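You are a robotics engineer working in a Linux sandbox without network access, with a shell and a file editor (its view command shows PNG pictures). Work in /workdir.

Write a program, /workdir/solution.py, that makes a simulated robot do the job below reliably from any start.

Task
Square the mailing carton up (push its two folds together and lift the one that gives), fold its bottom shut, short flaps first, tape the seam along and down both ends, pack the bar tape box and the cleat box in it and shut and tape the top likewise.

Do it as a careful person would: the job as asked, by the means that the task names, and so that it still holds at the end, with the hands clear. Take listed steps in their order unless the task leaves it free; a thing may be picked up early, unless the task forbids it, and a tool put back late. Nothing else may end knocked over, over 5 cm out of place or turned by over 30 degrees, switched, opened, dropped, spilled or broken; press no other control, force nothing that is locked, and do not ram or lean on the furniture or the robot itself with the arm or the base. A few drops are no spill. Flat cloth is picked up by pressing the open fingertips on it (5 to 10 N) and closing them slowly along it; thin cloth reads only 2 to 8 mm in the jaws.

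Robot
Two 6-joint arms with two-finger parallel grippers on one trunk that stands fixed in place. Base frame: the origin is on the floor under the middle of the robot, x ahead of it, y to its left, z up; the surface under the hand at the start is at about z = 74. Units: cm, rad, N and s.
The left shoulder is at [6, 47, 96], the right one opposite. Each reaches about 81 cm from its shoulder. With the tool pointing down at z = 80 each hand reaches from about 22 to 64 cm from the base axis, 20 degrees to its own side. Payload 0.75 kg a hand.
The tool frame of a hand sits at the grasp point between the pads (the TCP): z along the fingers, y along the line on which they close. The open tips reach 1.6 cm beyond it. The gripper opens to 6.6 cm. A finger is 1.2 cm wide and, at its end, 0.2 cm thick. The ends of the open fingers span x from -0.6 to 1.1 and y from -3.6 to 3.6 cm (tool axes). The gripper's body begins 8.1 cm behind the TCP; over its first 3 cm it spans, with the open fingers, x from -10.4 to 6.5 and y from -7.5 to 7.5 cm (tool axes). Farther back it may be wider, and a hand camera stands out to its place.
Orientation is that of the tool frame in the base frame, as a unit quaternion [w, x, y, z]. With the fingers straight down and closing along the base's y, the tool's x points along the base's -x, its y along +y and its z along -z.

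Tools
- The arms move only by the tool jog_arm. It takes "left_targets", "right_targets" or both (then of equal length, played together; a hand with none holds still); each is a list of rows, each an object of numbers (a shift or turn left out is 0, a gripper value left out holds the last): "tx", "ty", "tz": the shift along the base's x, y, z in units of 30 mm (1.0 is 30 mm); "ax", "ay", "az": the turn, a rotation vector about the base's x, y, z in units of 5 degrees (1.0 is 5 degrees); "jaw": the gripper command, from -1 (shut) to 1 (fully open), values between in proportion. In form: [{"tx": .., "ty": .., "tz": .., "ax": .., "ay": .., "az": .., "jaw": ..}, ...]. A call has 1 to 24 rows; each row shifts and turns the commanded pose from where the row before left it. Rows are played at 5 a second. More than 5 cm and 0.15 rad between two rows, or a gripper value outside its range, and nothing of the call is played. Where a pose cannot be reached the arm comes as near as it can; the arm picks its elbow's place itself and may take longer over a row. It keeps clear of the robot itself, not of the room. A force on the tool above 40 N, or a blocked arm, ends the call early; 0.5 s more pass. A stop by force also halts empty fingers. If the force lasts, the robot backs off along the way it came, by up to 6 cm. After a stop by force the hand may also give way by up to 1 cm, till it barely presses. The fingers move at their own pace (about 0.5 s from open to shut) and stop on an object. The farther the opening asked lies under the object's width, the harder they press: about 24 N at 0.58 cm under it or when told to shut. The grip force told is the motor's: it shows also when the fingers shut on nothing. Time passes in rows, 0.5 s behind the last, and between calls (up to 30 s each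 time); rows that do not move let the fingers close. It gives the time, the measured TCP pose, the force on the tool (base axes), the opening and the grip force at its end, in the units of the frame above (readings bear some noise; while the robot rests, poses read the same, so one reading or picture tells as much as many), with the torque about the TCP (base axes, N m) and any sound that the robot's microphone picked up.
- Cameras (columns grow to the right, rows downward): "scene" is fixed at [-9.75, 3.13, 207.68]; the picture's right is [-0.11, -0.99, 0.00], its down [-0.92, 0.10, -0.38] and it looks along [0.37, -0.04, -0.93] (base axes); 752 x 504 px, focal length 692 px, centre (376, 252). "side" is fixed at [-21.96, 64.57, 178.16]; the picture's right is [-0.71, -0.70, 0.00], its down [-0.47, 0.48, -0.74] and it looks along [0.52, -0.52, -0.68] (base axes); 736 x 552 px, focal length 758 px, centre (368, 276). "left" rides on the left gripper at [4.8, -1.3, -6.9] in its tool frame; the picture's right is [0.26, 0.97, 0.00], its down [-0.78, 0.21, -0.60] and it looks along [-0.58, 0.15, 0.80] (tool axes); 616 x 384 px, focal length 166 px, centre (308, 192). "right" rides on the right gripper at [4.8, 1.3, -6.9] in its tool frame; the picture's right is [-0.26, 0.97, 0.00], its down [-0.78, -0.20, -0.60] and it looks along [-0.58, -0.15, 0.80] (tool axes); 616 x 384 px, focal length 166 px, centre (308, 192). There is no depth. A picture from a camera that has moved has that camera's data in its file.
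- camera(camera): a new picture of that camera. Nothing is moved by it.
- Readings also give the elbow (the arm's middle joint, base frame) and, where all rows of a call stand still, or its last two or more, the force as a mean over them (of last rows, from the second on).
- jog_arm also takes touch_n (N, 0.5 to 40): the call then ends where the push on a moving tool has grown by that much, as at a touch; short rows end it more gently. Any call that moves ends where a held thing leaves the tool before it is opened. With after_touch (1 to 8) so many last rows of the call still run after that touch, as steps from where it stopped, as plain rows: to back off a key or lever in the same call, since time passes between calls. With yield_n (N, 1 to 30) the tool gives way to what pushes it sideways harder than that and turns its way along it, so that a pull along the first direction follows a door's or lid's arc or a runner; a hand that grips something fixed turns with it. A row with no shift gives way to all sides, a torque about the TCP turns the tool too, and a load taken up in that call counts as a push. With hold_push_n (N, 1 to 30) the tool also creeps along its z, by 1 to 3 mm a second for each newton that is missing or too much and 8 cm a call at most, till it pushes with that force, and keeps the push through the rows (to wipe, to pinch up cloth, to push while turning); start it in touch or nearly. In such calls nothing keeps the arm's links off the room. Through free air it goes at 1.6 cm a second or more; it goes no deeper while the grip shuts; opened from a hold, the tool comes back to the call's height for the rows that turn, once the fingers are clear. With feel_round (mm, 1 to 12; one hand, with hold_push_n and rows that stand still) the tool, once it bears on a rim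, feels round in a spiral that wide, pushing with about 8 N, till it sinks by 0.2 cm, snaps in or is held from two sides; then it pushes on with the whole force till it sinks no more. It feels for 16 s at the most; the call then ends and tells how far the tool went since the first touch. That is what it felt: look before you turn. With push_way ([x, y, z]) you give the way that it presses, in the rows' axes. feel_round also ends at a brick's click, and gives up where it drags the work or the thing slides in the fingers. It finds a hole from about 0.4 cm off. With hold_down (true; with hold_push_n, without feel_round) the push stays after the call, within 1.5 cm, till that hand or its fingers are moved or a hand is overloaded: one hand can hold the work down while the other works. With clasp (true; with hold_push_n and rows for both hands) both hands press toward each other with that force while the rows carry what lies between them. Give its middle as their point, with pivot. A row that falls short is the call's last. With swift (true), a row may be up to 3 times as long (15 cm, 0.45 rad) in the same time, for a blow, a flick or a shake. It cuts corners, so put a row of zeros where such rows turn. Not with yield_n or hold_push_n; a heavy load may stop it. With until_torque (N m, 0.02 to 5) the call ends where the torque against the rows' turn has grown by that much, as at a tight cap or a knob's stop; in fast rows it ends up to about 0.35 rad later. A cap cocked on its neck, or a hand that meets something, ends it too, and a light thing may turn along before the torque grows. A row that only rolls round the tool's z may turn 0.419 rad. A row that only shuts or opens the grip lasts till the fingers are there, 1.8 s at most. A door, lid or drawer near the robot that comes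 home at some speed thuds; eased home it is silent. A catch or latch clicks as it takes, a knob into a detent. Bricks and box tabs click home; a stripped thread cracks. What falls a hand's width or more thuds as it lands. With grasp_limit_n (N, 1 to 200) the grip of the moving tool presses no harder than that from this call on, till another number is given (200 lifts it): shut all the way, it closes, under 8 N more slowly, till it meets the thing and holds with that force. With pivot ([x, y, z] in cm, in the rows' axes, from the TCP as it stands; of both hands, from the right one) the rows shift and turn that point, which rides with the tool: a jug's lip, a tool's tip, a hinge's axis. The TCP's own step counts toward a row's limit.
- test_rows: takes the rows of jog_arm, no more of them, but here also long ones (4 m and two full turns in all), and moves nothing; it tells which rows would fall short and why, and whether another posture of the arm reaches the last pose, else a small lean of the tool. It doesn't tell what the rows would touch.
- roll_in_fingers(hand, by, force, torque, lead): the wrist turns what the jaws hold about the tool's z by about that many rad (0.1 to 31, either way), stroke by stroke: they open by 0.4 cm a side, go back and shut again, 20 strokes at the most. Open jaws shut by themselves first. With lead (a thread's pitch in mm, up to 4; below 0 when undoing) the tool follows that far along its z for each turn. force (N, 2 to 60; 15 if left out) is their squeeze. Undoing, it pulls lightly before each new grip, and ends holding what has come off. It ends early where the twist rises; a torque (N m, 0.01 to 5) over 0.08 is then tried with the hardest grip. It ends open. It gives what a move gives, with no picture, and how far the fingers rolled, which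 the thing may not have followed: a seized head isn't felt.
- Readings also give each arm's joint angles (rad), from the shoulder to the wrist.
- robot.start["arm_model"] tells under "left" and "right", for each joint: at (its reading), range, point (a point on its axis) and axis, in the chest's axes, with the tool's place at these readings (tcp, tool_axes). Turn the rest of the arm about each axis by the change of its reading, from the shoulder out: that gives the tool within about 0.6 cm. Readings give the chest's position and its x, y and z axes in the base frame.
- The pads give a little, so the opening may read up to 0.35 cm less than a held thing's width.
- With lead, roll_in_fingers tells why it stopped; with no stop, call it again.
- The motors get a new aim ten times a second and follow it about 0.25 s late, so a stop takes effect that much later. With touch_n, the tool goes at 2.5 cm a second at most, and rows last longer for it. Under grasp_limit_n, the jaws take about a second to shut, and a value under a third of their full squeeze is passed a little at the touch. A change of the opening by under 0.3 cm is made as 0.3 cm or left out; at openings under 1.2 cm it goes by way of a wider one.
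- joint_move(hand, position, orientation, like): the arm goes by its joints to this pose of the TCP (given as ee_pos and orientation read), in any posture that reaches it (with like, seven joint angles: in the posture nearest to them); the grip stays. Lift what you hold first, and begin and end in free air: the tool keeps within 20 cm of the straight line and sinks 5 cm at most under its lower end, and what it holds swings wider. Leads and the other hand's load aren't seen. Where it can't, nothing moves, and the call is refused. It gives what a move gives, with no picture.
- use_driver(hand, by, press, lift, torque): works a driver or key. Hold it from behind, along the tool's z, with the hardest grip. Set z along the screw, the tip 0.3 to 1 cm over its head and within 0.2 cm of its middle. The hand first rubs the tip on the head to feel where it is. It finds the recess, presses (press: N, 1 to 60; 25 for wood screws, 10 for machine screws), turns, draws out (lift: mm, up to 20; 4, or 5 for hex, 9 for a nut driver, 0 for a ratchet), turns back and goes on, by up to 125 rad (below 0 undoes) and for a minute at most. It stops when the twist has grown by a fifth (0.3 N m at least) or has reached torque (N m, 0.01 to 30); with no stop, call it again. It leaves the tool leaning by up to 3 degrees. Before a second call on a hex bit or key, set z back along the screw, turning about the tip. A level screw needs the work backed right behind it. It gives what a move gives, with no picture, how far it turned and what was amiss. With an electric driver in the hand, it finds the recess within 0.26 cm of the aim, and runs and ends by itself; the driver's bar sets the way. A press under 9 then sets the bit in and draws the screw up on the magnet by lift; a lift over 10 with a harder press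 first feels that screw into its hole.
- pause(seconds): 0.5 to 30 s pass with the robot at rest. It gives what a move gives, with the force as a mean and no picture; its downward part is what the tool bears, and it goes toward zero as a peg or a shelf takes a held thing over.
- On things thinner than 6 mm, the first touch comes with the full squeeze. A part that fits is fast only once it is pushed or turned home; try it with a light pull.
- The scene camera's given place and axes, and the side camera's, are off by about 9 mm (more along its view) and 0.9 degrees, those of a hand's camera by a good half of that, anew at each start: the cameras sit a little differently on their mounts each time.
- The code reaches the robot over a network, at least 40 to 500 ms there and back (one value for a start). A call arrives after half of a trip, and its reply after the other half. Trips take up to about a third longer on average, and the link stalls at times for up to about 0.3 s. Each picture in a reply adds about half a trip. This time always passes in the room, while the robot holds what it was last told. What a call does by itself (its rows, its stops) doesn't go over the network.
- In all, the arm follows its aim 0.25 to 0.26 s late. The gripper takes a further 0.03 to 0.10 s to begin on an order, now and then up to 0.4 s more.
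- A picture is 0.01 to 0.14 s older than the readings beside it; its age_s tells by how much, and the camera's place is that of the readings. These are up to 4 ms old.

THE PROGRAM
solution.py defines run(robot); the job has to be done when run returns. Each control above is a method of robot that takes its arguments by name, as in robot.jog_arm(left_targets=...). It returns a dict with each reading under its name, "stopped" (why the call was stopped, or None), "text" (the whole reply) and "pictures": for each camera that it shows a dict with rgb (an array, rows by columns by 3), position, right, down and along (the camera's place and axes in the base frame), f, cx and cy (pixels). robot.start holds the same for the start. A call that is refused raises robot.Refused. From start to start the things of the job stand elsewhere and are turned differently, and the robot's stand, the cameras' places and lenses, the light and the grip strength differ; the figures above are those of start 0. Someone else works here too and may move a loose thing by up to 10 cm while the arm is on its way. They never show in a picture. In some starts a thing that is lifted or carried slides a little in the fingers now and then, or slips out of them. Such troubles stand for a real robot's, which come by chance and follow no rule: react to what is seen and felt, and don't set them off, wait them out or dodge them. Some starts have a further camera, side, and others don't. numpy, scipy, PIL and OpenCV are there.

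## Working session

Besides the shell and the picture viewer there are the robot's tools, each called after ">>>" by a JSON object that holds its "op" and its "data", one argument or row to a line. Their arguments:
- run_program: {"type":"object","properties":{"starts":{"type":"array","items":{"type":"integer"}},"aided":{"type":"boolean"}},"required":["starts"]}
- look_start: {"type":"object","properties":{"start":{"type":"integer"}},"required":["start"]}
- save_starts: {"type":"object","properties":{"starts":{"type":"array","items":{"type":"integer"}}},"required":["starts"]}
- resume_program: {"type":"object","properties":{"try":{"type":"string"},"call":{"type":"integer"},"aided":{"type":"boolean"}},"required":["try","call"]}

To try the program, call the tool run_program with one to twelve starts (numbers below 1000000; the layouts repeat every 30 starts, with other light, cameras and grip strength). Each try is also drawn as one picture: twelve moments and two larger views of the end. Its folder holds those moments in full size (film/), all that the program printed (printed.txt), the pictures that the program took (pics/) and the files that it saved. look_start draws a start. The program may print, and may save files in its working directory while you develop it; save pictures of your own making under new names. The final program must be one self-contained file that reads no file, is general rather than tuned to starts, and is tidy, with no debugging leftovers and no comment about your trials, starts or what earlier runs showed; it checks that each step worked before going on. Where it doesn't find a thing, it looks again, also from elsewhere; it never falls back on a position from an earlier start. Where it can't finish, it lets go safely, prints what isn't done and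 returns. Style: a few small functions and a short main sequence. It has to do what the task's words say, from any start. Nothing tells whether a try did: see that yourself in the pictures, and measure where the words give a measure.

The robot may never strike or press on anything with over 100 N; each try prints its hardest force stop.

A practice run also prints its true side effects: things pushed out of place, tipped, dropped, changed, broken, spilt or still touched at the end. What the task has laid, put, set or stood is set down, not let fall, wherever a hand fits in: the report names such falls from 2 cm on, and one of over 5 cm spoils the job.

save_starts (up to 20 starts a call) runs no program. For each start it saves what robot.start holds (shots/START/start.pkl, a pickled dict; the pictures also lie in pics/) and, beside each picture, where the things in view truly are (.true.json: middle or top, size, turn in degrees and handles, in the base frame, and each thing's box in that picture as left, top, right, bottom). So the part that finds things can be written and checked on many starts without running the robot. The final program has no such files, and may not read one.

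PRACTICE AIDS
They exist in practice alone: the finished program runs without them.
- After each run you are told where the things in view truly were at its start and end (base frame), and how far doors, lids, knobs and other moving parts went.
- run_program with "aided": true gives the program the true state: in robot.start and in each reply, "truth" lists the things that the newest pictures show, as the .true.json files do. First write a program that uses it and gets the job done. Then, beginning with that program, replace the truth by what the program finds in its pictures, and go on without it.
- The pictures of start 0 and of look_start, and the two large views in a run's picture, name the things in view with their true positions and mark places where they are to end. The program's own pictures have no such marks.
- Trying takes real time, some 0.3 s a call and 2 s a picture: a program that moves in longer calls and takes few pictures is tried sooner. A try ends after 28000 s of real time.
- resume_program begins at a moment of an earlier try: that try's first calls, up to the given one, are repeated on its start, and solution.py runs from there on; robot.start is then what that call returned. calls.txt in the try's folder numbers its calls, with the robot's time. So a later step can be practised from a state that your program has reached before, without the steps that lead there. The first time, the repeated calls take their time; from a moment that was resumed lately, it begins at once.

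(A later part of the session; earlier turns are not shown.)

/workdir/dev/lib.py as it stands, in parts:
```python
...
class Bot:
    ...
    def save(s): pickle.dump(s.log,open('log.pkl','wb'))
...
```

```bash
cd /workdir && dev/tp 131 && python3 -c "
from PIL import Image
print(Image.open('m.png').size)"
```

```text
/workdir/runs/131_start2009 111
/workdir/runs/131_start2010 111
/workdir/runs/131_start2022 111
/workdir/runs/131_start2023 111
/workdir/runs/131_start2024 117
/workdir/runs/131_start2025 111
/workdir/runs/131_start2026 112
/workdir/runs/131_start2028 107
/workdir/runs/131_start2030 111
/workdir/runs/131_start2031 113
/workdir/runs/131_start2032 111
/workdir/runs/131_start2039 113
(1540, 2640)
```

```bash
cd /workdir && python3 -c "
from PIL import Image
im=Image.open('m.png')
im.crop((0,0,1540,1320)).save('m1.png'); im.crop((0,1320,1540,2640)).save('m2.png')"
```

```text
(no output)
```

View /workdir/m1.png

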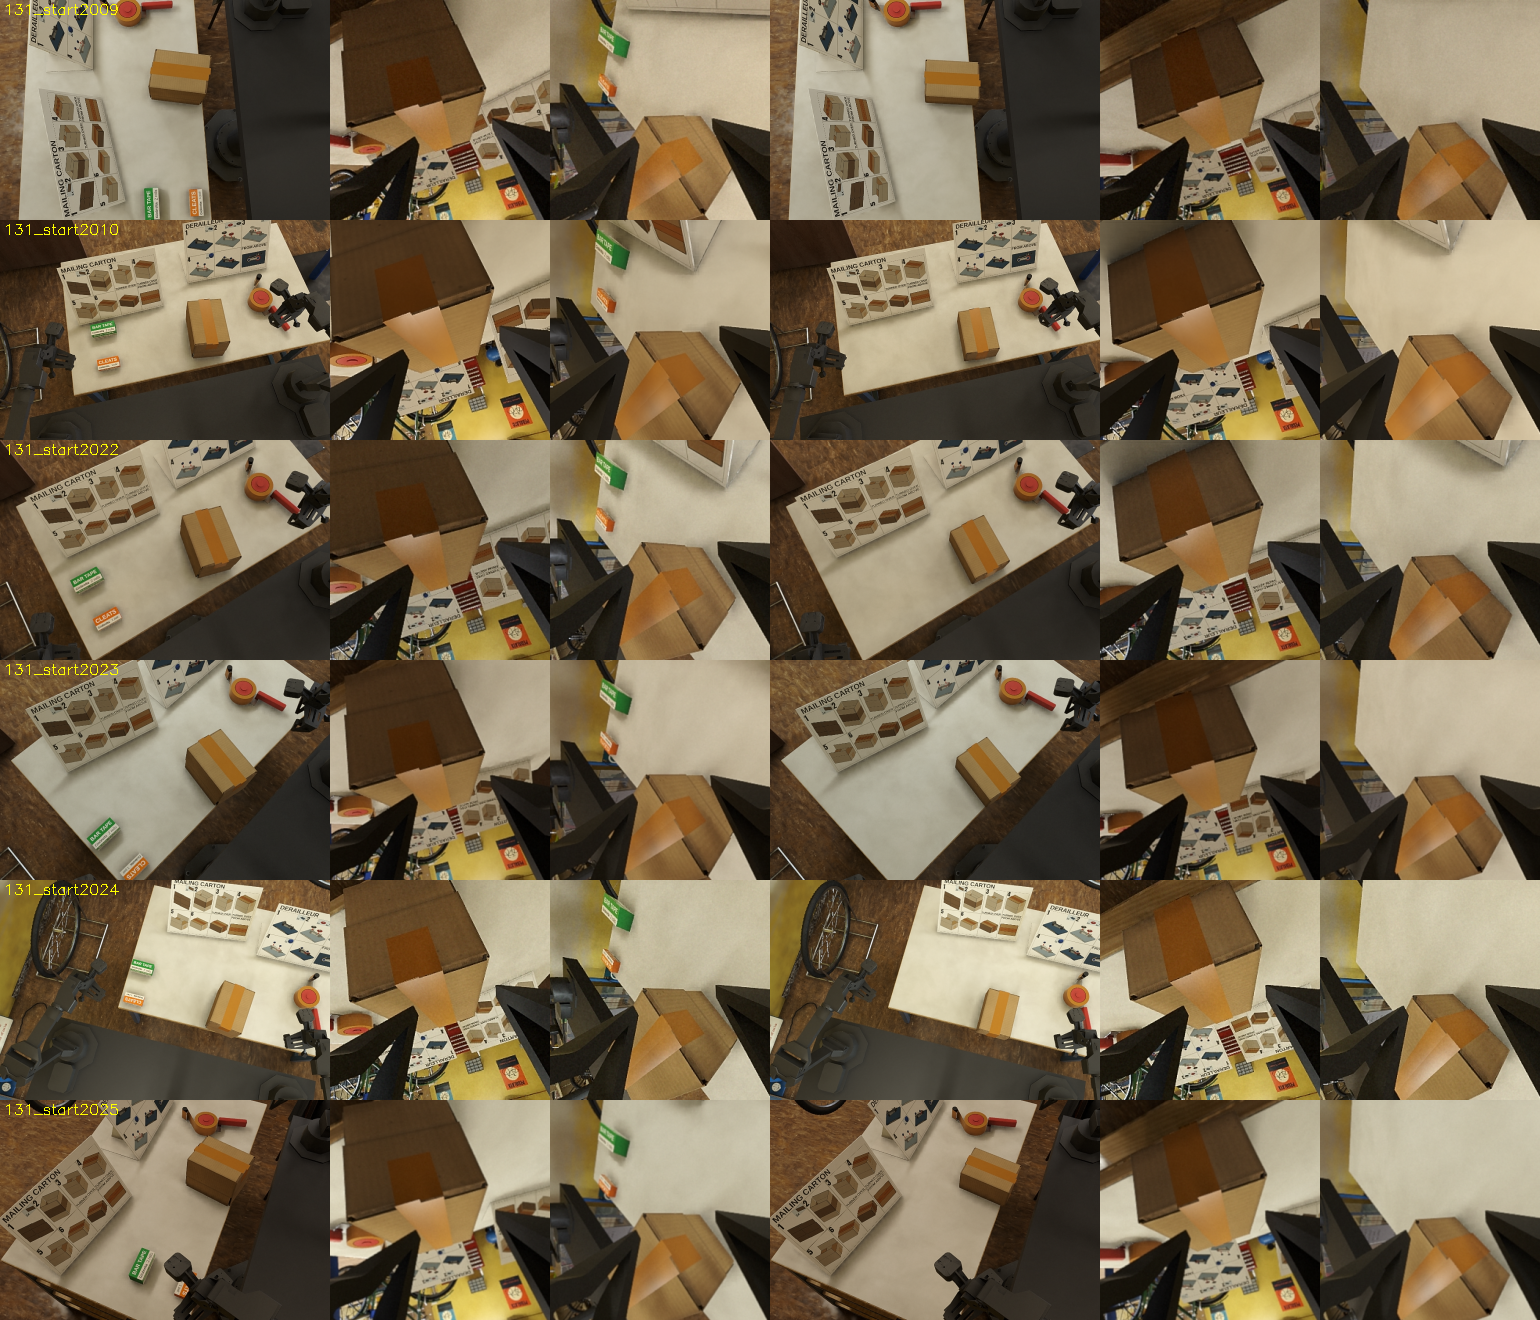

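View /workdir/m2.png

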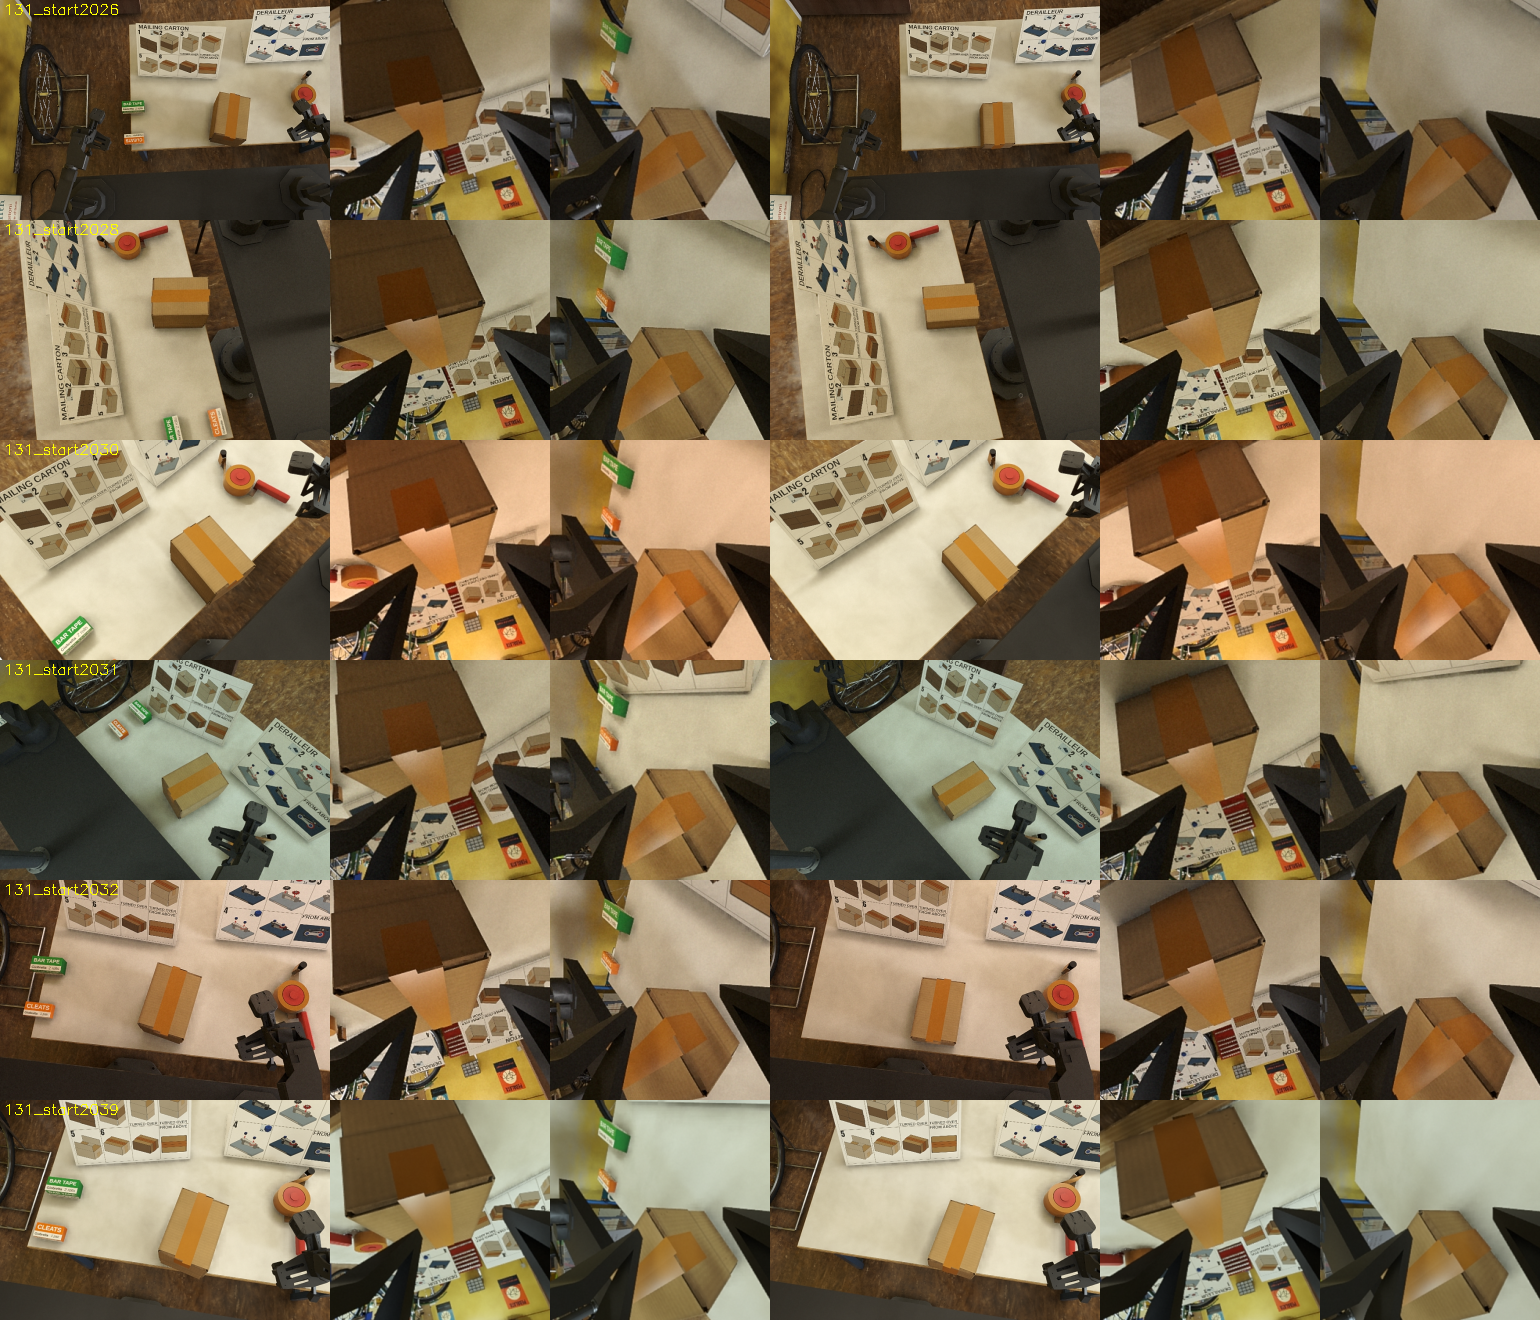

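```bash
cd /workdir && sed -n 48,470p solution.py
```

```text
def vec(*numbers):
    return np.array(numbers, float)


def sin(degrees):
    return np.sin(np.radians(degrees))


def cos(degrees):
    return np.cos(np.radians(degrees))


def wrap(angle, period=360):
    return (angle + period / 2) % period - period / 2


def exp(rotation_vector):
    return Rotation.from_rotvec(rotation_vector).as_matrix()


def log(rotation):
    return Rotation.from_matrix(rotation).as_rotvec()


def turn(axis, degrees):
    return exp(axis * np.radians(degrees))


def pointing(heading, tilt, roll=0):
    """Tool axes whose fingers lean from straight down by tilt towards the heading."""
    return turn(Z, heading) @ turn(Y, -tilt) @ np.diag([-1.0, 1.0, -1.0]) @ turn(Z, roll)


class Spot(NamedTuple):
    """Where a thing stands on the table."""
    x: float
    y: float
    yaw: float

    def at(self, x=0.0, y=0.0, z=0.0):
        return vec(self.x, self.y, TABLE) + self.way(x, y, z)

    def way(self, x=0.0, y=0.0, z=0.0):
        return turn(Z, self.yaw) @ vec(x, y, z)

    def moved(self, x=0.0, y=0.0):
        return Spot(*self.at(x, y)[:2], self.yaw)

    def towards(self, other, share):
        return Spot(*(vec(*self) + share * (vec(*other) - vec(*self))))

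    def near(self, other, distance, angle=180):
        return np.hypot(self.x - other.x, self.y - other.y) < distance and abs(wrap(self.yaw - other.yaw)) <= angle


class Overturned(Spot):
    """The spot of a gun that lies on its wrong side."""


class Aim(NamedTuple):
    """A tool pose, with the jaws' opening and the force that the hand is to put on the work."""
    p: np.ndarray
    R: np.ndarray
    jaws: float = None
    push: np.ndarray = np.zeros(3)

    def by(self, shift):
        return self._replace(p=self.p + shift)

    def twisted(self, twist):
        """The pose after a shift and a rotation vector, given as six numbers."""
        return Aim(self.p + twist[:3], exp(twist[3:]) @ self.R)


def tips(point, R, jaws=None, push=np.zeros(3), x=0.0, y=0.0):
    """The aim that brings the fingers' end, or a place x, y on it, to the point."""
    return Aim(point - R @ vec(x, y, FINGERTIP), R, jaws, push)


# ---------------------------------------------------------------- moving

class Arm:
    """One arm's kinematics, and the lead that its soft, sticking joints need."""
    JOINTS = [0, 1, 3, 4, 5, 6]
    STIFFNESS = vec(68, 200, 300, 26, 75, 22) * 100      # N cm / rad
    STICTION = vec(4.5, 9.5, 6.5, 3, 1.5, 1.5) / 1000     # rad

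    def __init__(self, model, chest):
        self.rest, self.limits, points, axes = (np.array(model[key], float)[self.JOINTS]
                                                for key in ("at", "range", "point", "axis"))
        self.points = points + chest
        self.axes = axes / np.linalg.norm(axes, axis=1, keepdims=True)
        self.tool = vec(*model["tcp"]) + chest
        self.tool_axes = Rotation.from_matrix(np.transpose(model["tool_axes"])).as_matrix()
        self.load = 0.0
        self.offsets = np.zeros(6)      # true joint angles less the read ones

    def read(self, reading, q):
        self.reading, self.q = reading, q + self.offsets
        self.jacobian = self.forward(self.q)[2]
        self.pose = reading.twisted(self.jacobian @ self.offsets)

    def forward(self, q):
        """Tool position, tool axes and Jacobian at the joint angles q."""
        R, shift, points, axes = np.eye(3), np.zeros(3), [], []
        for point, axis, joint in zip(self.points, self.axes, exp(self.axes * (q - self.rest)[:, None])):
            points.append(R @ point + shift)
            axes.append(R @ axis)
            shift, R = shift + R @ (point - joint @ point), R @ joint
        p = R @ self.tool + shift
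        return p, R @ self.tool_axes, np.vstack([np.cross(axes, p - points).T, np.transpose(axes)])

    def inverse(self, aim, q):
        """Joint angles for the aim, sought from q on, and how far they leave the tool off it."""
        weights = vec(1, 1, 1, 20, 20, 20)
        for _ in range(50):
            p, R, J = self.forward(q)
            error, J = weights * np.r_[aim.p - p, log(aim.R @ R.T)], weights[:, None] * J
            if np.linalg.norm(error) < 0.02:
                break
            step = np.linalg.solve(J.T @ J + np.eye(6), J.T @ error)
            q = np.clip(q + step * min(1, 0.3 / np.abs(step).max()), *self.limits.T)
        return q, np.linalg.norm(error)

    def posture(self, aim, q):
        """The joint angles for the aim with the wrist bent the usual way."""
        found = []
        for wrist in [q[3:]] + [(twist, 1.2, roll) for twist in (-1, 1) for roll in (-2, 0, 2)]:
            goal, error = self.inverse(aim, np.r_[q[:3], wrist])
            if error < 0.1 and goal[4] > 0:
                if np.abs(goal - q).max() < 0.7:
                    return goal
                found.append(goal)
        require(found, "a place is out of the arm's reach")
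        return min(found, key=lambda g: np.abs(g - q).sum())

    def to_wrist(self, aim):
        """The way from the shoulder to the wrist at this aim."""
        return aim.p - 20 * aim.R[:, 2] - self.points[1]

    def within_reach(self, aim, reach=59.3):
        """The aim, drawn towards the shoulder if the arm would be all but straight there."""
        return aim.by(self.to_wrist(aim) * min(0, reach / np.linalg.norm(self.to_wrist(aim)) - 1))

    def lead(self, aim, q, slip):
        """How far the command has to be ahead of the tool, as a shift and a rotation vector."""
        J = self.forward(q)[2]
        return J @ (self.STICTION * slip + J[:3].T @ (aim.push + self.load * Z) / self.STIFFNESS - self.offsets)

    def reset(self):
        """Takes note that the command has been set to the measured pose."""
        self.aim, self.command = self.pose, self.reading
        self.slip, self.bias = np.zeros(6), np.zeros(6)

    def anchor(self):
        """Makes the measured pose the aim, so that the next move makes up for what it is off."""
        self.aim = self.aim._replace(p=self.pose.p, R=self.pose.R, jaws=None)
        gap = np.r_[self.command.p - self.aim.p, log(self.command.R @ self.aim.R.T)]
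        self.bias = gap - self.lead(self.aim, self.q, self.slip)

    def rows(self, aims):
        """One row of jog_arm for each aim, each with the state that it leaves."""
        q, slip, last = self.inverse(self.aim, self.q)[0], self.slip, self.command
        for aim in aims:
            goal, error = self.inverse(aim, q)
            require(error < 1.5, "a way is out of the arm's reach")
            q, slip = goal, np.clip(slip + (goal - q) / 0.002, -1, 1)
            command = aim.twisted(self.lead(aim, q, slip) + self.bias)
            numbers = np.r_[(command.p - last.p) / 3, np.degrees(log(command.R @ last.R.T)) / 5]
            row = dict(zip(("tx", "ty", "tz", "ax", "ay", "az"), numbers.tolist()))
            if aim.jaws is not None:
                row["jaw"] = float(2 * aim.jaws / OPEN - 1)
            last = command
            yield row, (aim, command, slip)


def between(start, goal, share):
    return Aim(start.p + share * (goal.p - start.p), exp(share * log(goal.R @ start.R.T)) @ start.R,
               goal.jaws, start.push + share * (goal.push - start.push))


def rows_needed(start, goal, step, swing):
    shift = np.linalg.norm(goal.p - start.p) / step + np.linalg.norm(goal.push - start.push) / 3
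    return int(max(1, shift + 0.99, np.linalg.norm(log(goal.R @ start.R.T)) / np.radians(swing) + 0.99))


def listed(aims):
    return aims if isinstance(aims, list) else [aims]


class Rig:
    """Both arms, moved along straight lines between aims."""

    def __init__(self, robot):
        self.robot = robot
        chest = vec(*robot.start["chest position"])
        self.arms = {hand: Arm(robot.start["arm_model"][hand], chest) for hand in SIDES}
        self.left, self.right = self.arms["left"], self.arms["right"]
        self.read(robot.start)
        for arm in self.arms.values():
            arm.reset()

    def read(self, reply):
        for hand, arm in self.arms.items():
            w, x, y, z = reply[hand + "_orientation"]
            arm.read(Aim(vec(*reply[hand + "_ee_pos"]), Rotation.from_quat([x, y, z, w]).as_matrix()),
                     vec(*reply[hand + "_joint angles"])[Arm.JOINTS])
            arm.torque = vec(*reply[hand + "_wrist_torque"])
            arm.opening = reply[hand + "_grip_width"]

    def set_offsets(self, offsets):
        for hand, arm in self.arms.items():
            measured, arm.offsets = arm.q - arm.offsets, offsets[hand]
            arm.read(arm.reading, measured)
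            arm.anchor()

    def wait(self, seconds):
        self.read(self.robot.pause(seconds=seconds))

    def move(self, step=3.0, swing=6.0, rest=0, limit=None, **ways):
        """Takes the named hands through their aims together, by at most step and swing a row."""
        ways = {hand: [self.arms[hand].aim] + listed(aims) for hand, aims in ways.items()}
        paths = {hand: [] for hand in ways}
        for i in range(1, max(map(len, ways.values()))):
            legs = {hand: (way + way[-1:] * i)[i - 1:i + 1] for hand, way in ways.items()}
            count = max(rows_needed(*leg, step, swing) for leg in legs.values())
            for hand, leg in legs.items():
                paths[hand] += [between(*leg, (k + 1) / count) for k in range(count)]
        plans = {hand: list(self.arms[hand].rows(path + path[-1:] * rest)) for hand, path in paths.items()}
        options = {} if limit is None else {"grasp_limit_n": limit}
        while all(plans.values()):
            self.play({hand: plan[:24] for hand, plan in plans.items()}, options)
            plans = {hand: plan[24:] for hand, plan in plans.items()}

    def play(self, plans, options):
        targets = {hand + "_targets": [row for row, _ in plan] for hand, plan in plans.items()}
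        try:
            reply = self.robot.jog_arm(**targets, **options)
        except self.robot.Refused as refusal:
            raise Trouble(f"a move was refused: {refusal}")
        self.read(reply)
        for hand, plan in plans.items():
            arm = self.arms[hand]
            arm.aim, arm.command, arm.slip = plan[-1][1]
        stopped = reply["stopped"] or next((reply[key] for key in reply if "out of reach" in key), None)
        if stopped:
            for arm in self.arms.values():
                arm.reset()
            raise (Slipped if "left the tool" in stopped else Trouble)(stopped)

    def fly(self, step=3.5, swing=6.5, **ways):
        """A move through free air, in which the wrists turn the way round that their joints allow."""
        paths = {hand: [] for hand in ways}
        for hand, aims in ways.items():
            arm = self.arms[hand]
            last, q = arm.aim, arm.q
            for aim in map(arm.within_reach, listed(aims)):
                goal = arm.posture(aim, q)
                for share in (0.25, 0.5, 0.75):
                    point = between(last, aim, share)
                    if np.abs(goal - q).max() > 0.7:
                        point = point._replace(R=arm.forward(q + share * (goal - q))[1])
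                    paths[hand].append(arm.within_reach(point))
                paths[hand].append(aim)
                last, q = aim, goal
        self.move(step, swing, **paths)
        for hand in ways:
            self.arms[hand].anchor()

    def shift(self, hand, by, step=2.0):
        arm = self.arms[hand]
        self.move(step, **{hand: arm.within_reach(arm.aim.by(by))._replace(jaws=None, push=np.zeros(3))})

    def touch(self, hand, way, reach):
        """Feels forward in short steps till the tool lags behind its aim, and tells where it then is."""
        arm = self.arms[hand]
        self.shift(hand, 0.4 * way)
        arm.anchor()
        for _ in range(int(reach / 0.3)):
            self.shift(hand, 0.3 * way)
            if (arm.aim.p - arm.pose.p) @ way > 0.45:
                return arm.pose.p
        raise Trouble("the hand finds nothing where it feels")

    def grip(self, hand, jaws, limit=200):
        self.move(rest=4, limit=limit, **{hand: self.arms[hand].aim._replace(jaws=jaws)})
        return self.arms[hand].opening

    def stand_back(self, hands=tuple(SIDES)):
        """Takes the hands up and aside, out of the scene camera's view of the work."""
        ways = {}
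        for hand in hands:
            aim, side = self.arms[hand].aim, SIDES[hand]
            ways[hand] = [Aim(aim.p + vec(0, 3 * side, np.clip(102 - aim.p[2], 0, 14)), aim.R),
                          Aim(vec(30, 40 * side, 103), pointing(-25 * side, 10))]
        self.fly(**ways)


# ---------------------------------------------------------------- shapes: lists of (material, corners of a convex part)

def block(xs, ys, zs):
    return np.array([(x, y, z) for x in xs for y in ys for z in zs], float)


def drum(x, y, radius, zs):
    return np.array([(x + radius * cos(a), y + radius * sin(a), z) for a in range(0, 360, 12) for z in zs])


def placed(shape, axes, origin):
    return [(material, corners @ axes.T + origin) for material, corners in shape]


def at_spot(shape, x, y, yaw):
    return placed(shape, turn(Z, yaw), vec(x, y, TABLE))


def box_shape(name):
    """A coloured band and a printed label share the top and the long sides; the ends are coloured."""
    length, width, height = BOXES[name]
    xs, ys, label = (-length / 2, length / 2), (-width / 2, width / 2), 0.43
    shape = [(name, block(xs, (width * (label - 0.5), width / 2), [height])),
             ("print", block(xs, (-width / 2, width * (label - 0.5)), [height]))]
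    for x, y in zip(xs, ys):
        shape += [(name, block([x], ys, (0, height))), (name, block(xs, [y], (label * height, height))),
                  ("print", block(xs, [y], (0, label * height)))]
    return shape


GUN_SHAPE = [(GUN, drum(3.5, 0.9, 3.75, [2.5])), (GUN, block((-15.35, -2.4), (-2.8, -0.66), (-1.5, 1.5))),
             ("tape", drum(3.5, 0.9, 5.3, (-2.4, 2.4)))]
OVERTURNED_GUN = [(GUN, np.minimum(drum(3.5, -0.9, 3.75, [5.3]), (9, -2.1, 9))),
                  (GUN, block((-15.35, -3.8), (0.66, 2.8), (0.6, 3.6))),
                  ("tape", np.minimum(drum(3.5, -0.9, 5.3, [4.9]), (9, -2.1, 9)))]
GUN_HEAD = [("tape", np.vstack([drum(3.5, 0.9, 5.8, (-3, 3)), drum(*ROLLER[:2], 2, (-3, 3))]))]
SHAPES = {GUN: placed(GUN_SHAPE, np.eye(3), GUN_MIDDLE * Z), **{name: box_shape(name) for name in BOXES}}


def gun_in_hand(x, y, z, angle):
    """The gun's axes and origin in the tool's frame, with its handle at x, y, z and swung by the angle."""
    axes = np.column_stack([vec(sin(angle), 0, cos(angle)), -Y, vec(cos(angle), 0, -sin(angle))])
    return axes, vec(x, y, z) - axes @ HANDLE


def lying_shape(angle):
    """The carton on its front wall, with the short walls raised by the angle and all flaps straight out."""
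    shape, corner = [], vec(-LENGTH / 2, 0, BOARD)
    for slope, length, reach in zip((0, angle, 180, 180 + angle), (LENGTH, WIDTH) * 2, FLAP_REACH * 2):
        axes = turn(Y, -slope)
        shape += placed([("card", block((inset, length - inset), (-depth, depth), (-BOARD, 0)))
                         for inset, depth in ((-0.08, DEPTH / 2), (0.3, reach))], axes, corner)
        corner = corner + length * axes[:, 0]
    return shape


FLAT_SHAPE = placed(lying_shape(2), np.eye(3), -WIDTH / 2 * X)


def standing_shape(end, flaps, skew=0.0, *leans):
    """The standing carton; its upper flaps are all "open", "long" ones only, these "bent" in, or "shut"."""
    xs, ys, rim = (-OUTSIDE[0], OUTSIDE[0]), (-OUTSIDE[1], OUTSIDE[1]), RIM[end]
    parts = [block(xs, ys, (0, rim + 0.2))]
    if flaps != "shut":
        parts += [block((-9.7, 9.7), [0], (0, LONG_FLAP)) @ turn(X, np.sign(y) * abs(lean)).T + (0, y, rim)
                  for y, lean in zip(ys, leans or (0, 0))]
    if flaps == "open":
        parts += [block([x], (-6.7, 6.7), (rim, rim + SHORT_FLAP)) for x in xs]
    return placed([("card", part) for part in parts], np.column_stack([X, vec(sin(skew), cos(skew), 0), Z]), 0)


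# ---------------------------------------------------------------- seeing

def ramp(value, low, high):
    return np.clip((value - low) / (high - low), 0, 1)


def blur(image, pixels):
    return cv2.GaussianBlur(image, (0, 0), pixels)


def without_letters(image, pixels=5):
    return cv2.morphologyEx(image, cv2.MORPH_CLOSE, np.ones((pixels, pixels)))


def search(score, guess, spread):
    """The parameters within the spread of the guess that score best, by the cross-entropy method."""
    guess, size = vec(*guess), len(guess)

    def ranked(steps):
        steps = np.clip(steps, -1, 1)
        values = np.array([score(*(guess + step * spread)) - 3 * step @ step for step in steps])
        return steps[np.argsort(-values)], values.max()

    found = []
    for scale, count in ((0.2, 100), (1, 400), (1, 400)):
        mean = ranked(scale * RANDOM.uniform(-1, 1, (count, size)))[0][0]
        scatter = np.eye(size) * 400 ** (-2 / size)
        for _ in range(6 + 3 * size):
            steps, value = ranked(RANDOM.multivariate_normal(mean, scatter, 40))
            scatter = 0.4 * scatter + 0.6 * (steps[:8] - mean).T @ (steps[:8] - mean) / 8
            mean = steps[:8].mean(axis=0)
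        found.append((value, tuple(guess + mean * spread)))
    return max(found)[1]


class View:
    """A picture, as maps of how much each pixel speaks for each material."""

    def __init__(self, picture, arm, errors, front):
        self.f, self.centre = picture["f"], vec(picture["cx"], picture["cy"]) - 0.5
        self.given = vec(*picture["position"]), np.array([picture[key] for key in ("right", "down", "along")])
        self.hand = (arm.reading.p, arm.jacobian) if arm else (np.zeros(3), np.zeros((6, 6)))
        self.correct(errors)
        self.rgb = picture["rgb"].astype(np.float32)
        levels = np.log(blur(self.rgb, 0.7) + 6)
        levels -= self.table_colour(levels)
        self.light = light = levels.max(axis=2)
        self.redness = red = levels[..., 0] - levels[..., 1]
        self.yellowness = yellow = levels[..., 1] - levels[..., 2]
        neutral = ramp(red + yellow, 0.36, 0.2) * ramp(yellow, -0.14, -0.08) * ramp(red, -0.15, -0.08)
        self.pale = pale = neutral * ramp(light, -0.85, -0.6)
        card, table = ramp(red + yellow, 0.2, 0.36) * ramp(light, -2.0, -1.6), self.over_table(front)
        self.card = card * table
```

```bash
cd /workdir && sed -n 470,900p solution.py
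```

```text
        self.card = card * table
        reddish = ramp(red - yellow, 0.15, 0.3) * ramp(red, 0.16, 0.3) * ramp(light, -1.2, -0.8)
        tape = ramp(yellow, 0.45, 0.65) * ramp(red, 0.1, 0.2) * (1 - reddish)
        matt = ramp(red - yellow, 0.1, 0.05) * ramp(light, -1.3, -0.9)      # glare turns tape and hub pink
        glaring = ramp(red, 0.11, 0.19) * ramp(abs(red - yellow), 0.18, 0.09) * ramp(light, -0.5, -0.3)
        orange = ramp(red, 0.28, 0.42) * ramp(yellow, 0.12, 0.28) * ramp(light, -0.9, -0.5)
        orange = without_letters(np.maximum(orange, glaring) * table)
        green = without_letters(ramp(red, -0.06, -0.15) * ramp(yellow, -0.02, 0.06))
        paper = without_letters(light, 7)
        ink = (paper - light) * ramp(paper, -0.9, -0.6) * (1 - orange) * (1 - green)
        self.evidence = {"card": self.card * (0.15 + 0.85 * ramp(blur(pale, 5), 0.02, 0.1)) - pale,
                         GUN: reddish - 0.5 * matt,
                         "tape": tape - 0.5 * (reddish + (1 - tape) * matt),
                         "cleat box": orange - 0.4 * (1 - orange) * pale,
                         "bar tape box": green - 0.4 * (1 - green) * (pale + card),
                         "print": 0.8 * ramp(blur(ink, 3), 0.015, 0.07) * (1 - self.card) - 0.6 * (orange + green)}

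    def correct(self, errors):
        """Sets the camera off its given place by the errors of its mount (shift, turn) and of its arm's joints."""
        (position, axes), (tool, jacobian) = self.given, self.hand
        shift, spin = np.split(jacobian @ errors[6:], 2)
        self.position = tool + shift + exp(spin) @ (position + errors[:3] @ axes - tool)
        self.axes = exp(-errors[3:6]) @ axes @ exp(-spin)

    def over_table(self, front):
        """Where the picture does not show the floor in front of the table, which is as brown as card."""
        rows, columns = np.indices(self.light.shape)
        rays = np.dstack([columns - self.centre[0], rows - self.centre[1], np.full(rows.shape, self.f)]) @ self.axes
        return (self.position[0] - front - 1) * -rays[..., 2] + (self.position[2] - TABLE) * rays[..., 0] > 0

    def table_colour(self, levels):
        """The colour of the bare table: of all that lies on it or hides it, it has the most blue."""
        colours = self.sample(levels, block(range(32, 56), range(-62, 34), [TABLE]))[0]
        require(len(colours) > 20, "the table is not in the picture")
        return np.median(colours[colours[:, 2] >= np.percentile(colours[:, 2], 85)], axis=0)

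    def project(self, points):
        rays = (points - self.position) @ self.axes.T
        return self.centre + self.f * rays[..., :2] / np.maximum(rays[..., 2:], 0.5)

    def sample(self, image, points):
        """The image's values at those of the points that are in the picture, and these points."""
        pixels = np.rint(self.project(points)).astype(int)
        seen = ((pixels >= 0) & (pixels < image.shape[1::-1])).all(axis=1)
        return image[pixels[seen, 1], pixels[seen, 0]], points[seen]

    def patch(self, image, spot, xs, ys, zs):
        """The image's median over a rectangle that is given in a spot's frame."""
        values = self.sample(image, spot.at() + block(*(np.linspace(min(k), max(k), 7) for k in (xs, ys, zs)))
                             @ turn(Z, spot.yaw).T)[0]
        require(len(values), "a place is not in the picture")
        return np.median(values)

    def labels(self, shape):
        """The part of the picture that a shape lies in, and there the number of the part seen, from 1."""
        outlines = [np.clip(self.project(corners), -2000, 2000) for _, corners in shape]
        low = np.clip(np.vstack(outlines).min(axis=0), 0, np.subtract(self.light.shape[::-1], 1)).astype(int)
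        high = np.clip(np.vstack(outlines).max(axis=0) + 2, low + 1, self.light.shape[::-1]).astype(int)
        labels = np.zeros((high - low)[::-1], np.uint8)
        for i in np.argsort([-np.linalg.norm(corners.mean(axis=0) - self.position) for _, corners in shape]):
            hull = cv2.convexHull(np.rint(8 * (outlines[i] - low)).astype(np.int32))
            cv2.fillConvexPoly(labels, hull, int(i) + 1, shift=3)
        return np.s_[low[1]:high[1], low[0]:high[0]], labels

    def agreement(self, shape):
        """The evidence for a shape, summed over its pixels."""
        window, labels = self.labels(shape)
        return sum(self.evidence[material][window][labels == i + 1].sum() for i, (material, _) in enumerate(shape))

    def mean_agreement(self, shape):
        return self.agreement(shape) / max(np.count_nonzero(self.labels(shape)[1]), 500)

    def ignore(self, shape):
        window, labels = self.labels(shape)
        for evidence in self.evidence.values():
            evidence[window][labels > 0] = 0

    def card_edges(self):
        """Where card meets the bare table, to a fraction of a pixel."""
        blue, square = blur(self.rgb[..., 2], 0.5), np.ones((5, 5))
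        high, low = cv2.dilate(blue, square), cv2.erode(blue, square)
        near = (cv2.dilate(self.pale, square) > 0.9) & (cv2.dilate(self.card, np.ones((7, 7))) > 0.9)
        level, found = blue - (high + low) / 2, []
        for step in ((1, 0), (0, 1)):
            onward = np.roll(level, np.negative(step), (1, 0))
            crossing = near & (low < 0.7 * high) & (level * onward < 0) & (abs(level - onward) > 0.2 * (high - low))
            share = level[crossing] / (level - onward)[crossing]
            found.append(np.argwhere(crossing)[:, ::-1] + np.outer(share, step))
        return np.vstack(found)

    def outside(self, shape, pixels):
        """How far the pixels lie outside the shape's outline."""
        distances = []
        for _, corners in shape:
            hull = cv2.convexHull(self.project(corners).astype(np.float32), returnPoints=False)[:, 0]
            hull = self.project(corners[hull])
            normals = (np.roll(hull, -1, axis=0) - hull)[:, ::-1] * (1, -1)
            normals /= np.linalg.norm(normals, axis=1, keepdims=True) + 1e-9
            distances.append((pixels @ normals.T - (hull * normals).sum(axis=1)).max(axis=1))
        return np.min(distances, axis=0)

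    def support(self, shape):
        """The share of the shape's outline along which card meets the bare table."""
        outline = 3.9 * np.sqrt(np.count_nonzero(self.labels(shape)[1]))
        return np.count_nonzero(np.abs(self.outside(shape, self.card_edges())) < 2) / max(outline, 200)


class Eye:
    """Finds things in new pictures. A search that finds nothing gives None."""
    CAMERAS = ("scene", "left", "right")
    HAND_SCATTER = np.r_[[0.35] * 3, np.radians([0.35, 0.35, 0.35, 1, 0.3, 0.3, 2.2, 1.5, 1.5])]
    SCENE_SCATTER = np.r_[0.6, 0.6, 1.2, np.radians([0.7] * 9)]

    def __init__(self, robot, arms):
        self.robot, self.arms = robot, arms
        self.errors = {camera: np.zeros(12) for camera in self.CAMERAS}
        self.front = 15.0       # the x of the table's front edge
        self.last_seen = {}

    def look(self, camera="scene"):
        picture = self.robot.camera(camera=camera)["pictures"][camera]
        return View(picture, self.arms.get(camera), self.errors[camera], self.front)

    def calibrate(self, views, flat):
        """Finds the errors of cameras and joints with which all views show the flat carton at one spot."""
        scatter = np.r_[self.SCENE_SCATTER, self.HAND_SCATTER, self.HAND_SCATTER, 3, 3, 5]
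        edges, values = [view.card_edges() for _, view in views], np.zeros(len(scatter))

        def gaps(values, edges):
            errors = dict(zip(self.CAMERAS, np.split((values * scatter)[:-3], 3)))
            carton = at_spot(FLAT_SHAPE, *(flat + (values * scatter)[-3:]))
            for (camera, view), pixels in zip(views, edges):
                view.correct(errors[camera])
                yield view.outside(carton, pixels) + 0.2

        def misfit(values, edges, tolerance):
            ratio = np.concatenate(list(gaps(values, edges))) / tolerance
            return np.r_[0.4 * np.sign(ratio) * np.sqrt(np.log1p(ratio ** 2)), values]

        for tolerance in (12, 6, 3, 1.5, 0.8, 0.6):
            near = [pixels[np.abs(gap) < 3 * tolerance + 1] for pixels, gap in zip(edges, gaps(values, edges))]
            near = [pixels[::1 + len(pixels) // 200] for pixels in near]
            values = least_squares(misfit, values, max_nfev=5, args=(near, tolerance)).x
        shares = [np.sum(np.abs(gap) < 1) / (np.sum(np.abs(gap) < 4) + 20) for gap in gaps(values, edges)]
        require(np.percentile(shares, 20) > 0.5, "the cameras do not agree on the carton")
        self.errors = dict(zip(self.CAMERAS, np.split((values * scatter)[:-3], 3)))

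    def find_front(self):
        view, xs = self.look(), np.arange(10, 40, 0.5)
        bare = vec(*(np.mean(np.r_[0, view.sample(view.pale, block([x], range(-45, 30), [TABLE]))[0]]) for x in xs))
        self.front = xs[np.argmax(np.minimum.accumulate(bare[::-1])[::-1] > 0.5 * bare[-10:].min())]

    def thing(self, camera, name, guess, reach):
        """The spot of a box or the gun within reach of the guess."""
        view, shapes, steps = self.look(camera), {Spot: SHAPES[name]}, np.arange(-reach, reach + 1)
        if name == GUN:
            shapes[Overturned] = OVERTURNED_GUN
        else:
            view.ignore(at_spot(placed(GUN_HEAD, np.eye(3), GUN_MIDDLE * Z), *self.last_seen[GUN]))
        carton, spot = self.last_seen["carton"]
        view.ignore(at_spot(carton, *spot))
        points = guess.at(z=4) + block(steps, steps, [0])
        colour, points = view.sample(blur(view.evidence[name], 4), points[np.abs(points[:, 0] - 42) < 20])
        starts, spread = [guess[:2]], (min(reach, 8), min(reach, 8), 90)
        for point in points[np.argsort(-colour)][:np.count_nonzero(colour > 0.25)]:
            if len(starts) < 4 and np.linalg.norm(starts - point[:2], axis=1).min() > 8:
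                starts.append(point[:2])
        spots = [kind(*search(lambda *spot: view.agreement(at_spot(shape, *spot)), (*start, guess.yaw + yaw), spread))
                 for kind, shape in shapes.items() for start in starts for yaw in (0, 180)]
        spot = max(spots, key=lambda spot: view.agreement(at_spot(shapes[type(spot)], *spot)))
        if view.mean_agreement(at_spot(shapes[type(spot)], *spot)) > 0.35:
            self.last_seen[name] = spot._replace(yaw=wrap(spot.yaw))
            return self.last_seen[name]

    def held_gun(self):
        """The gun's axes and origin in the right tool's frame."""
        view, hand = self.look("right"), self.arms["right"].pose

        def shape(*grasp):
            return placed(placed(GUN_SHAPE, *gun_in_hand(*grasp)), hand.R, hand.p)

        grasp = search(lambda *grasp: view.agreement(shape(*grasp)), GUN_GRASP, (2.5, 0.4, 3, 20))
        require(view.mean_agreement(shape(*grasp)) > 0.2, "the gun does not sit right in the hand")
        return gun_in_hand(*grasp)

    def carton(self, views, shape, guesses, spread, support):
        """The parameters of the carton's shape: its spot, then those that the shape takes."""
        def carton(x, y, yaw, *more):
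            return at_spot(shape(*more), x, y, yaw)

        def score(*values):
            return sum(view.agreement(carton(*values)) for view in views)

        for _ in range(3):
            values = max((search(score, guess, spread) for guess in guesses), key=lambda values: score(*values))
            if np.all(np.abs(np.subtract(values, guesses[0]))[:3] < 0.6 * vec(*spread[:3])):
                break
            guesses = [(*values[:3], *guess[3:]) for guess in guesses]
        if max(view.support(carton(*values)) for view in views) >= support:
            self.last_seen["carton"] = shape(*values[3:]), Spot(*values[:3])
            return Spot(*values[:3]), *values[3:]

    def flat(self, camera, guess, reach=14):
        """The middle of the flat carton; the slits between its upper flaps tell which way round it lies."""
        view = self.look(camera)
        guesses = [guess._replace(yaw=guess.yaw + yaw) for yaw in (0, -60, 60)]
        found = self.carton([view], lambda: FLAT_SHAPE, guesses, (reach, reach, 45), 0.5)
        if found:
            slits = [min(view.patch(view.light, found[0], [x + dx], (y, y + 4), [1.1])
                         for dx in np.arange(-1, 1.1, 0.15) for y in (-10.5, 6.5)) for x in (-3, 3)]
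            return found[0]._replace(yaw=wrap(found[0].yaw + 90 + 180 * (slits[1] < slits[0] - 0.15)) - 90)

    def lying(self, camera, guess):
        """The spot of the carton's lowest wall and the angle of its short walls."""
        return self.carton([self.look(camera)], lambda angle: lying_shape(max(angle, 2)),
                           [(*guess, angle) for angle in (5, 40, 75)], (14, 14, 35, 20), 0.5)

    def standing(self, camera, guess, end, flaps):
        give = {"open": [25] * (end == "bottom"), "bent": [0, 90, 90]}.get(flaps, [])
        found = self.carton([self.look(camera)], lambda *more: standing_shape(end, flaps, *more),
                            [(*guess, *np.zeros(len(give)))], (14, 14, 45, *give), 0.3)
        return found and found[0]

    def under_gun(self, guess, end, gun):
        """The shut carton's spot, which has changed little, while the gun hides a part of it."""
        views, hand = [self.look("scene"), self.look("right")], self.arms["right"].pose
        for view in views:
            view.ignore(placed(placed(GUN_HEAD, *gun), hand.R, hand.p))
        return self.carton(views, lambda: standing_shape(end, "shut"), [guess], (3, 3, 8), 0)[0]

    def unmoved(self):
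        """Whether the carton fits the scene picture about as well where it was last seen as anywhere near."""
        view, (shape, spot) = self.look(), self.last_seen["carton"]
        best = Spot(*search(lambda *spot: view.agreement(at_spot(shape, *spot)), spot, (12, 12, 25)))
        there, here = (view.support(at_spot(shape, *place)) for place in (best, spot))
        return best.near(spot, 1.5, 5) or there < here + 0.15

    def covered(self, carton, end):
        """Level flaps catch the light, while the inside that open ones leave bare is dark."""
        view = self.look()
        lights = [max(view.patch(view.light, carton, xs, (y, y + 3), [RIM[end]]) for y in (-6, -1.5, 3))
                  for xs in ((-8, -4.5), (4.5, 8))]
        return min(lights) > -0.85

    def taped(self, camera, carton, places):
        """Whether at all places (xs, zs) the seam is yellower than the card beside it or, in glare, pinker."""
        view = self.look(camera)

        def gain(image, xs, zs):
            middle, *beside = (view.patch(image, carton, xs, ys, zs) for ys in ((-1, 1), (-6, -4.5), (4.5, 6)))
            return middle - max(beside)

        pinkness = np.maximum(view.light + view.redness, -0.4)
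        gains = [max(gain(view.yellowness, *place), gain(pinkness, *place)) for place in places]
        return min(gains) > 0.1

    def packed(self, name, carton):
        """Whether the left hand sees the box's colour inside the carton."""
        view = self.look("left")
        inside = carton.at() + block(np.arange(-9, 9, 0.5), np.arange(-6, 6, 0.5), [3]) @ turn(Z, carton.yaw).T
        red = view.sample(view.redness, inside)[0]
        return np.count_nonzero(red > 0.5 if name == "cleat box" else red < -0.15) > 15


# ---------------------------------------------------------------- the job

def both(aims):
    """Ways for the two hands from a function of the hand's side, +1 or -1."""
    return {hand: aims(side) for hand, side in SIDES.items()}


def right_hand(point, heading, tilt):
    """An aim of the right hand, turned a little where its wrist would be at the end of its roll."""
    slack = wrap(heading - 180 - np.degrees(np.arctan2(point[1] + 47, point[0] - 6)))
    return Aim(point, pointing(heading + np.copysign(max(0, 9 - abs(slack)), slack), tilt))


def on_handle(gun, angle, along=HANDLE[0], facing=-1):
    """The right hand's aim on the gun's handle, raised by the angle while the nose stays on the table."""
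    across, z = (-HANDLE[1], 2.5) if isinstance(gun, Overturned) else (HANDLE[1], GUN_MIDDLE + 1.1)
    point = gun.at(along, across, z) + (14.5 - along) * gun.way(1 - cos(angle), 0, sin(angle))
    return right_hand(point, gun.yaw + 90 - 90 * facing, 0.45 * angle * facing)


def lookout(hand, point, distance=27):
    """An aim from which the hand's camera looks down on the point."""
    R = pointing(np.degrees(np.arctan2(point[1] - 47 * SIDES[hand], point[0] - 6)), 25)
    return Aim(point - R @ vec(2, 0, distance), R, OPEN)


class Job:
    """The steps of the job. Each begins with a look, so that it can be tried again after a mishap."""
    CALIBRATION_POSES = {"left": [(37, 7, 96, -70, 55, 40), (46, 4, 93, -100, 60, -10), (37, -13, 94, -70, 45, 30),
                                  (44, 7, 93, -80, 50, -120), (24, -5, 104, -30, 35, 0)],
                         "right": [(30, -6, 92, -40, 55, -30), (32, -28, 96, 20, 35, 30), (35, -29, 97, 50, 45, -20),
                                   (46, -25, 97, 110, 10, -60), (40, -54, 96, 80, 50, 80)]}

    def __init__(self, robot):
        self.rig = Rig(robot)
        self.eye = Eye(robot, self.rig.arms)
        self.carton = Spot(44, -10, -90)
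        self.end = self.flaps = None        # of the standing carton: the end that is up, and its flaps' state
        self.things = dict.fromkeys(SHAPES)
        self.gun_home = self.gun_grasp = self.parking = None
        self.held = None                    # the hand that carries something, and how to put that down

    def recover(self):
        """Puts down what a hand still holds and takes both hands out of the way."""
        rig, held, self.held = self.rig, self.held, None
        with suppress(Trouble):
            rig.wait(1)
            if held and rig.arms[held[0]].opening > 1:
                held[1]()
        rig.right.load = 0.0
        for hand, arm in rig.arms.items():
            with suppress(Trouble):
                rig.grip(hand, max(3.3, min(OPEN, arm.opening + 2)))
                rig.shift(hand, 2 * Z - 3 * arm.aim.R[:, 2])
        for hand in SIDES:
            with suppress(Trouble):
                rig.stand_back([hand])

    # ---- looking

    def see(self, finder, *details):
        """What the finder makes of the carton in the scene picture, or else in a hand's."""
        found = finder("scene", self.carton, *details)
        for hand in ("right", "left"):
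            if not found and self.rig.arms[hand].aim.p[2] > 100:
                with suppress(Trouble):
                    self.rig.fly(**{hand: lookout(hand, self.carton.at(z=10 if self.end else 3), 36)})
                    found = finder(hand, self.carton, *details)
                self.rig.stand_back([hand])
        require(found, "the carton is not to be seen as it should be")
        return found

    def locate(self):
        self.carton = self.see(self.eye.standing, self.end, self.flaps)

    def approach(self, **ways):
        """Flies to the carton and makes sure that nobody has moved it meanwhile."""
        self.rig.fly(**ways)
        require(self.eye.unmoved(), "the carton has been moved")

    def seek(self, name):
        """Finds a box or the gun anywhere on the table, in the end with the hand that is to take it."""
        hand = "right" if name == GUN else "left"
        guess = self.eye.thing("scene", name, Spot(44, -15, 0), 55)
        for place in [guess] * bool(guess) + [Spot(44, y, 0) for y in {"left": (25, 5), "right": (-54, -35)}[hand]]:
            with suppress(Trouble):
                self.rig.fly(**{hand: lookout(hand, place.at())})
                self.things[name] = self.eye.thing(hand, name, place, 20)
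            if self.things[name]:
                return
        raise Trouble(f"the {name} is not to be seen")

    def reach_for(self, name, hand, grasp):
        """Comes down over a thing, looking again and again, and gives the aim to grasp it."""
        for _ in range(4):
            if not self.things[name]:
                self.rig.stand_back([hand])
                self.seek(name)
            for height, reach in ((11, 12), (5, 3)):
                believed = self.things[name]
                aim = grasp(believed)
                self.rig.fly(**{hand: aim.by(height * (Z - aim.R[:, 2]) / 2)._replace(jaws=OPEN)})
                seen = self.things[name] = self.eye.thing(hand, name, believed, reach)
                if not (seen and seen.near(believed, 2, 12)):
                    self.rig.shift(hand, (13 - height) * Z)
                    break
            else:
                return grasp(seen)
        raise Trouble(f"the {name} does not stay in its place")

    # ---- getting ready

    def survey(self):
        """Finds the carton, learns from it how far cameras and joints are off, and finds the rest."""
        rig, eye, views = self.rig, self.eye, []
        aside = both(lambda side: Aim(vec(12, 20 * side, 104), pointing(-78 * side, 0), OPEN))
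        rig.fly(**aside)
        eye.find_front()
        self.carton = self.see(eye.flat, 30)
        for hand, poses in self.CALIBRATION_POSES.items():
            for pose in poses:
                rig.fly(**{hand: Aim(vec(*pose[:3]), pointing(*pose[3:]))})
                views.append((hand, eye.look(hand)))
            rig.fly(**{hand: [lookout(hand, vec(40, 20 * SIDES[hand], TABLE + 3)), aside[hand]]})
        require(eye.unmoved(), "the carton has been moved")
        eye.calibrate(views + [("scene", eye.look())], self.carton)
        rig.set_offsets({hand: eye.errors[hand][6:] for hand in SIDES})
        eye.find_front()
        self.parking = {"cleat box": Spot(35.5, 28, -90), "bar tape box": Spot(min(52, eye.front + 31), 28, -90)}
        self.seek(GUN)
        self.gun_home = self.things[GUN]
        for name in BOXES:
            self.things[name] = eye.thing("scene", name, Spot(44, -15, 0), 55)
        rig.stand_back()

    def take_box(self, name, least_tilt=0, ahead=0.0):
        """Lifts a box with the left hand; gives the hand's aim for it as a function of where it is to be."""
        rig = self.rig

        def lengthwise(box):
            return box._replace(yaw=wrap(box.yaw + 45, 180) - 45)

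        def grasp(box):
            """The most upright grasp across the box that the arm reaches with ease."""
            aims = [tips(lengthwise(box).at(ahead, 0, BOXES[name][2] - 1.4), pointing(lengthwise(box).yaw, tilt))
                    for tilt in range(least_tilt, 55, 5)]
            return next((aim for aim in aims if np.linalg.norm(rig.left.to_wrist(aim)) < 56.5), aims[-1])

        def holding(spot, z, roll=0):
            axes = turn(Z, spot.yaw) @ turn(X, roll)
            return Aim(spot.at(z=z) + axes @ offset, axes @ turn(Z, -box.yaw) @ hand.R)

        def park():
            rig.fly(left=[rig.left.aim.by((102 - rig.left.aim.p[2]) * Z), holding(self.parking[name], 7)])
            self.set_down(name, holding)

        rig.move(1.5, left=self.reach_for(name, "left", grasp))
        require(2.5 < rig.grip("left", SHUT, limit=12) < 5.9, f"the {name} is not in the hand")
        box, hand = lengthwise(self.things[name]), rig.left.pose
        self.held, self.things[name] = ("left", park), None
        offset = (turn(Z, -box.yaw) @ (hand.p - box.at())) * (1, 0, 1)
        rig.shift("left", 8 * Z - 3 * hand.R[:, 2] * (1, 1, 0))
        return holding

    def set_down(self, name, holding):
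        rig, place = self.rig, self.parking[name]
        rig.move(1.5, left=holding(place, 2))
```

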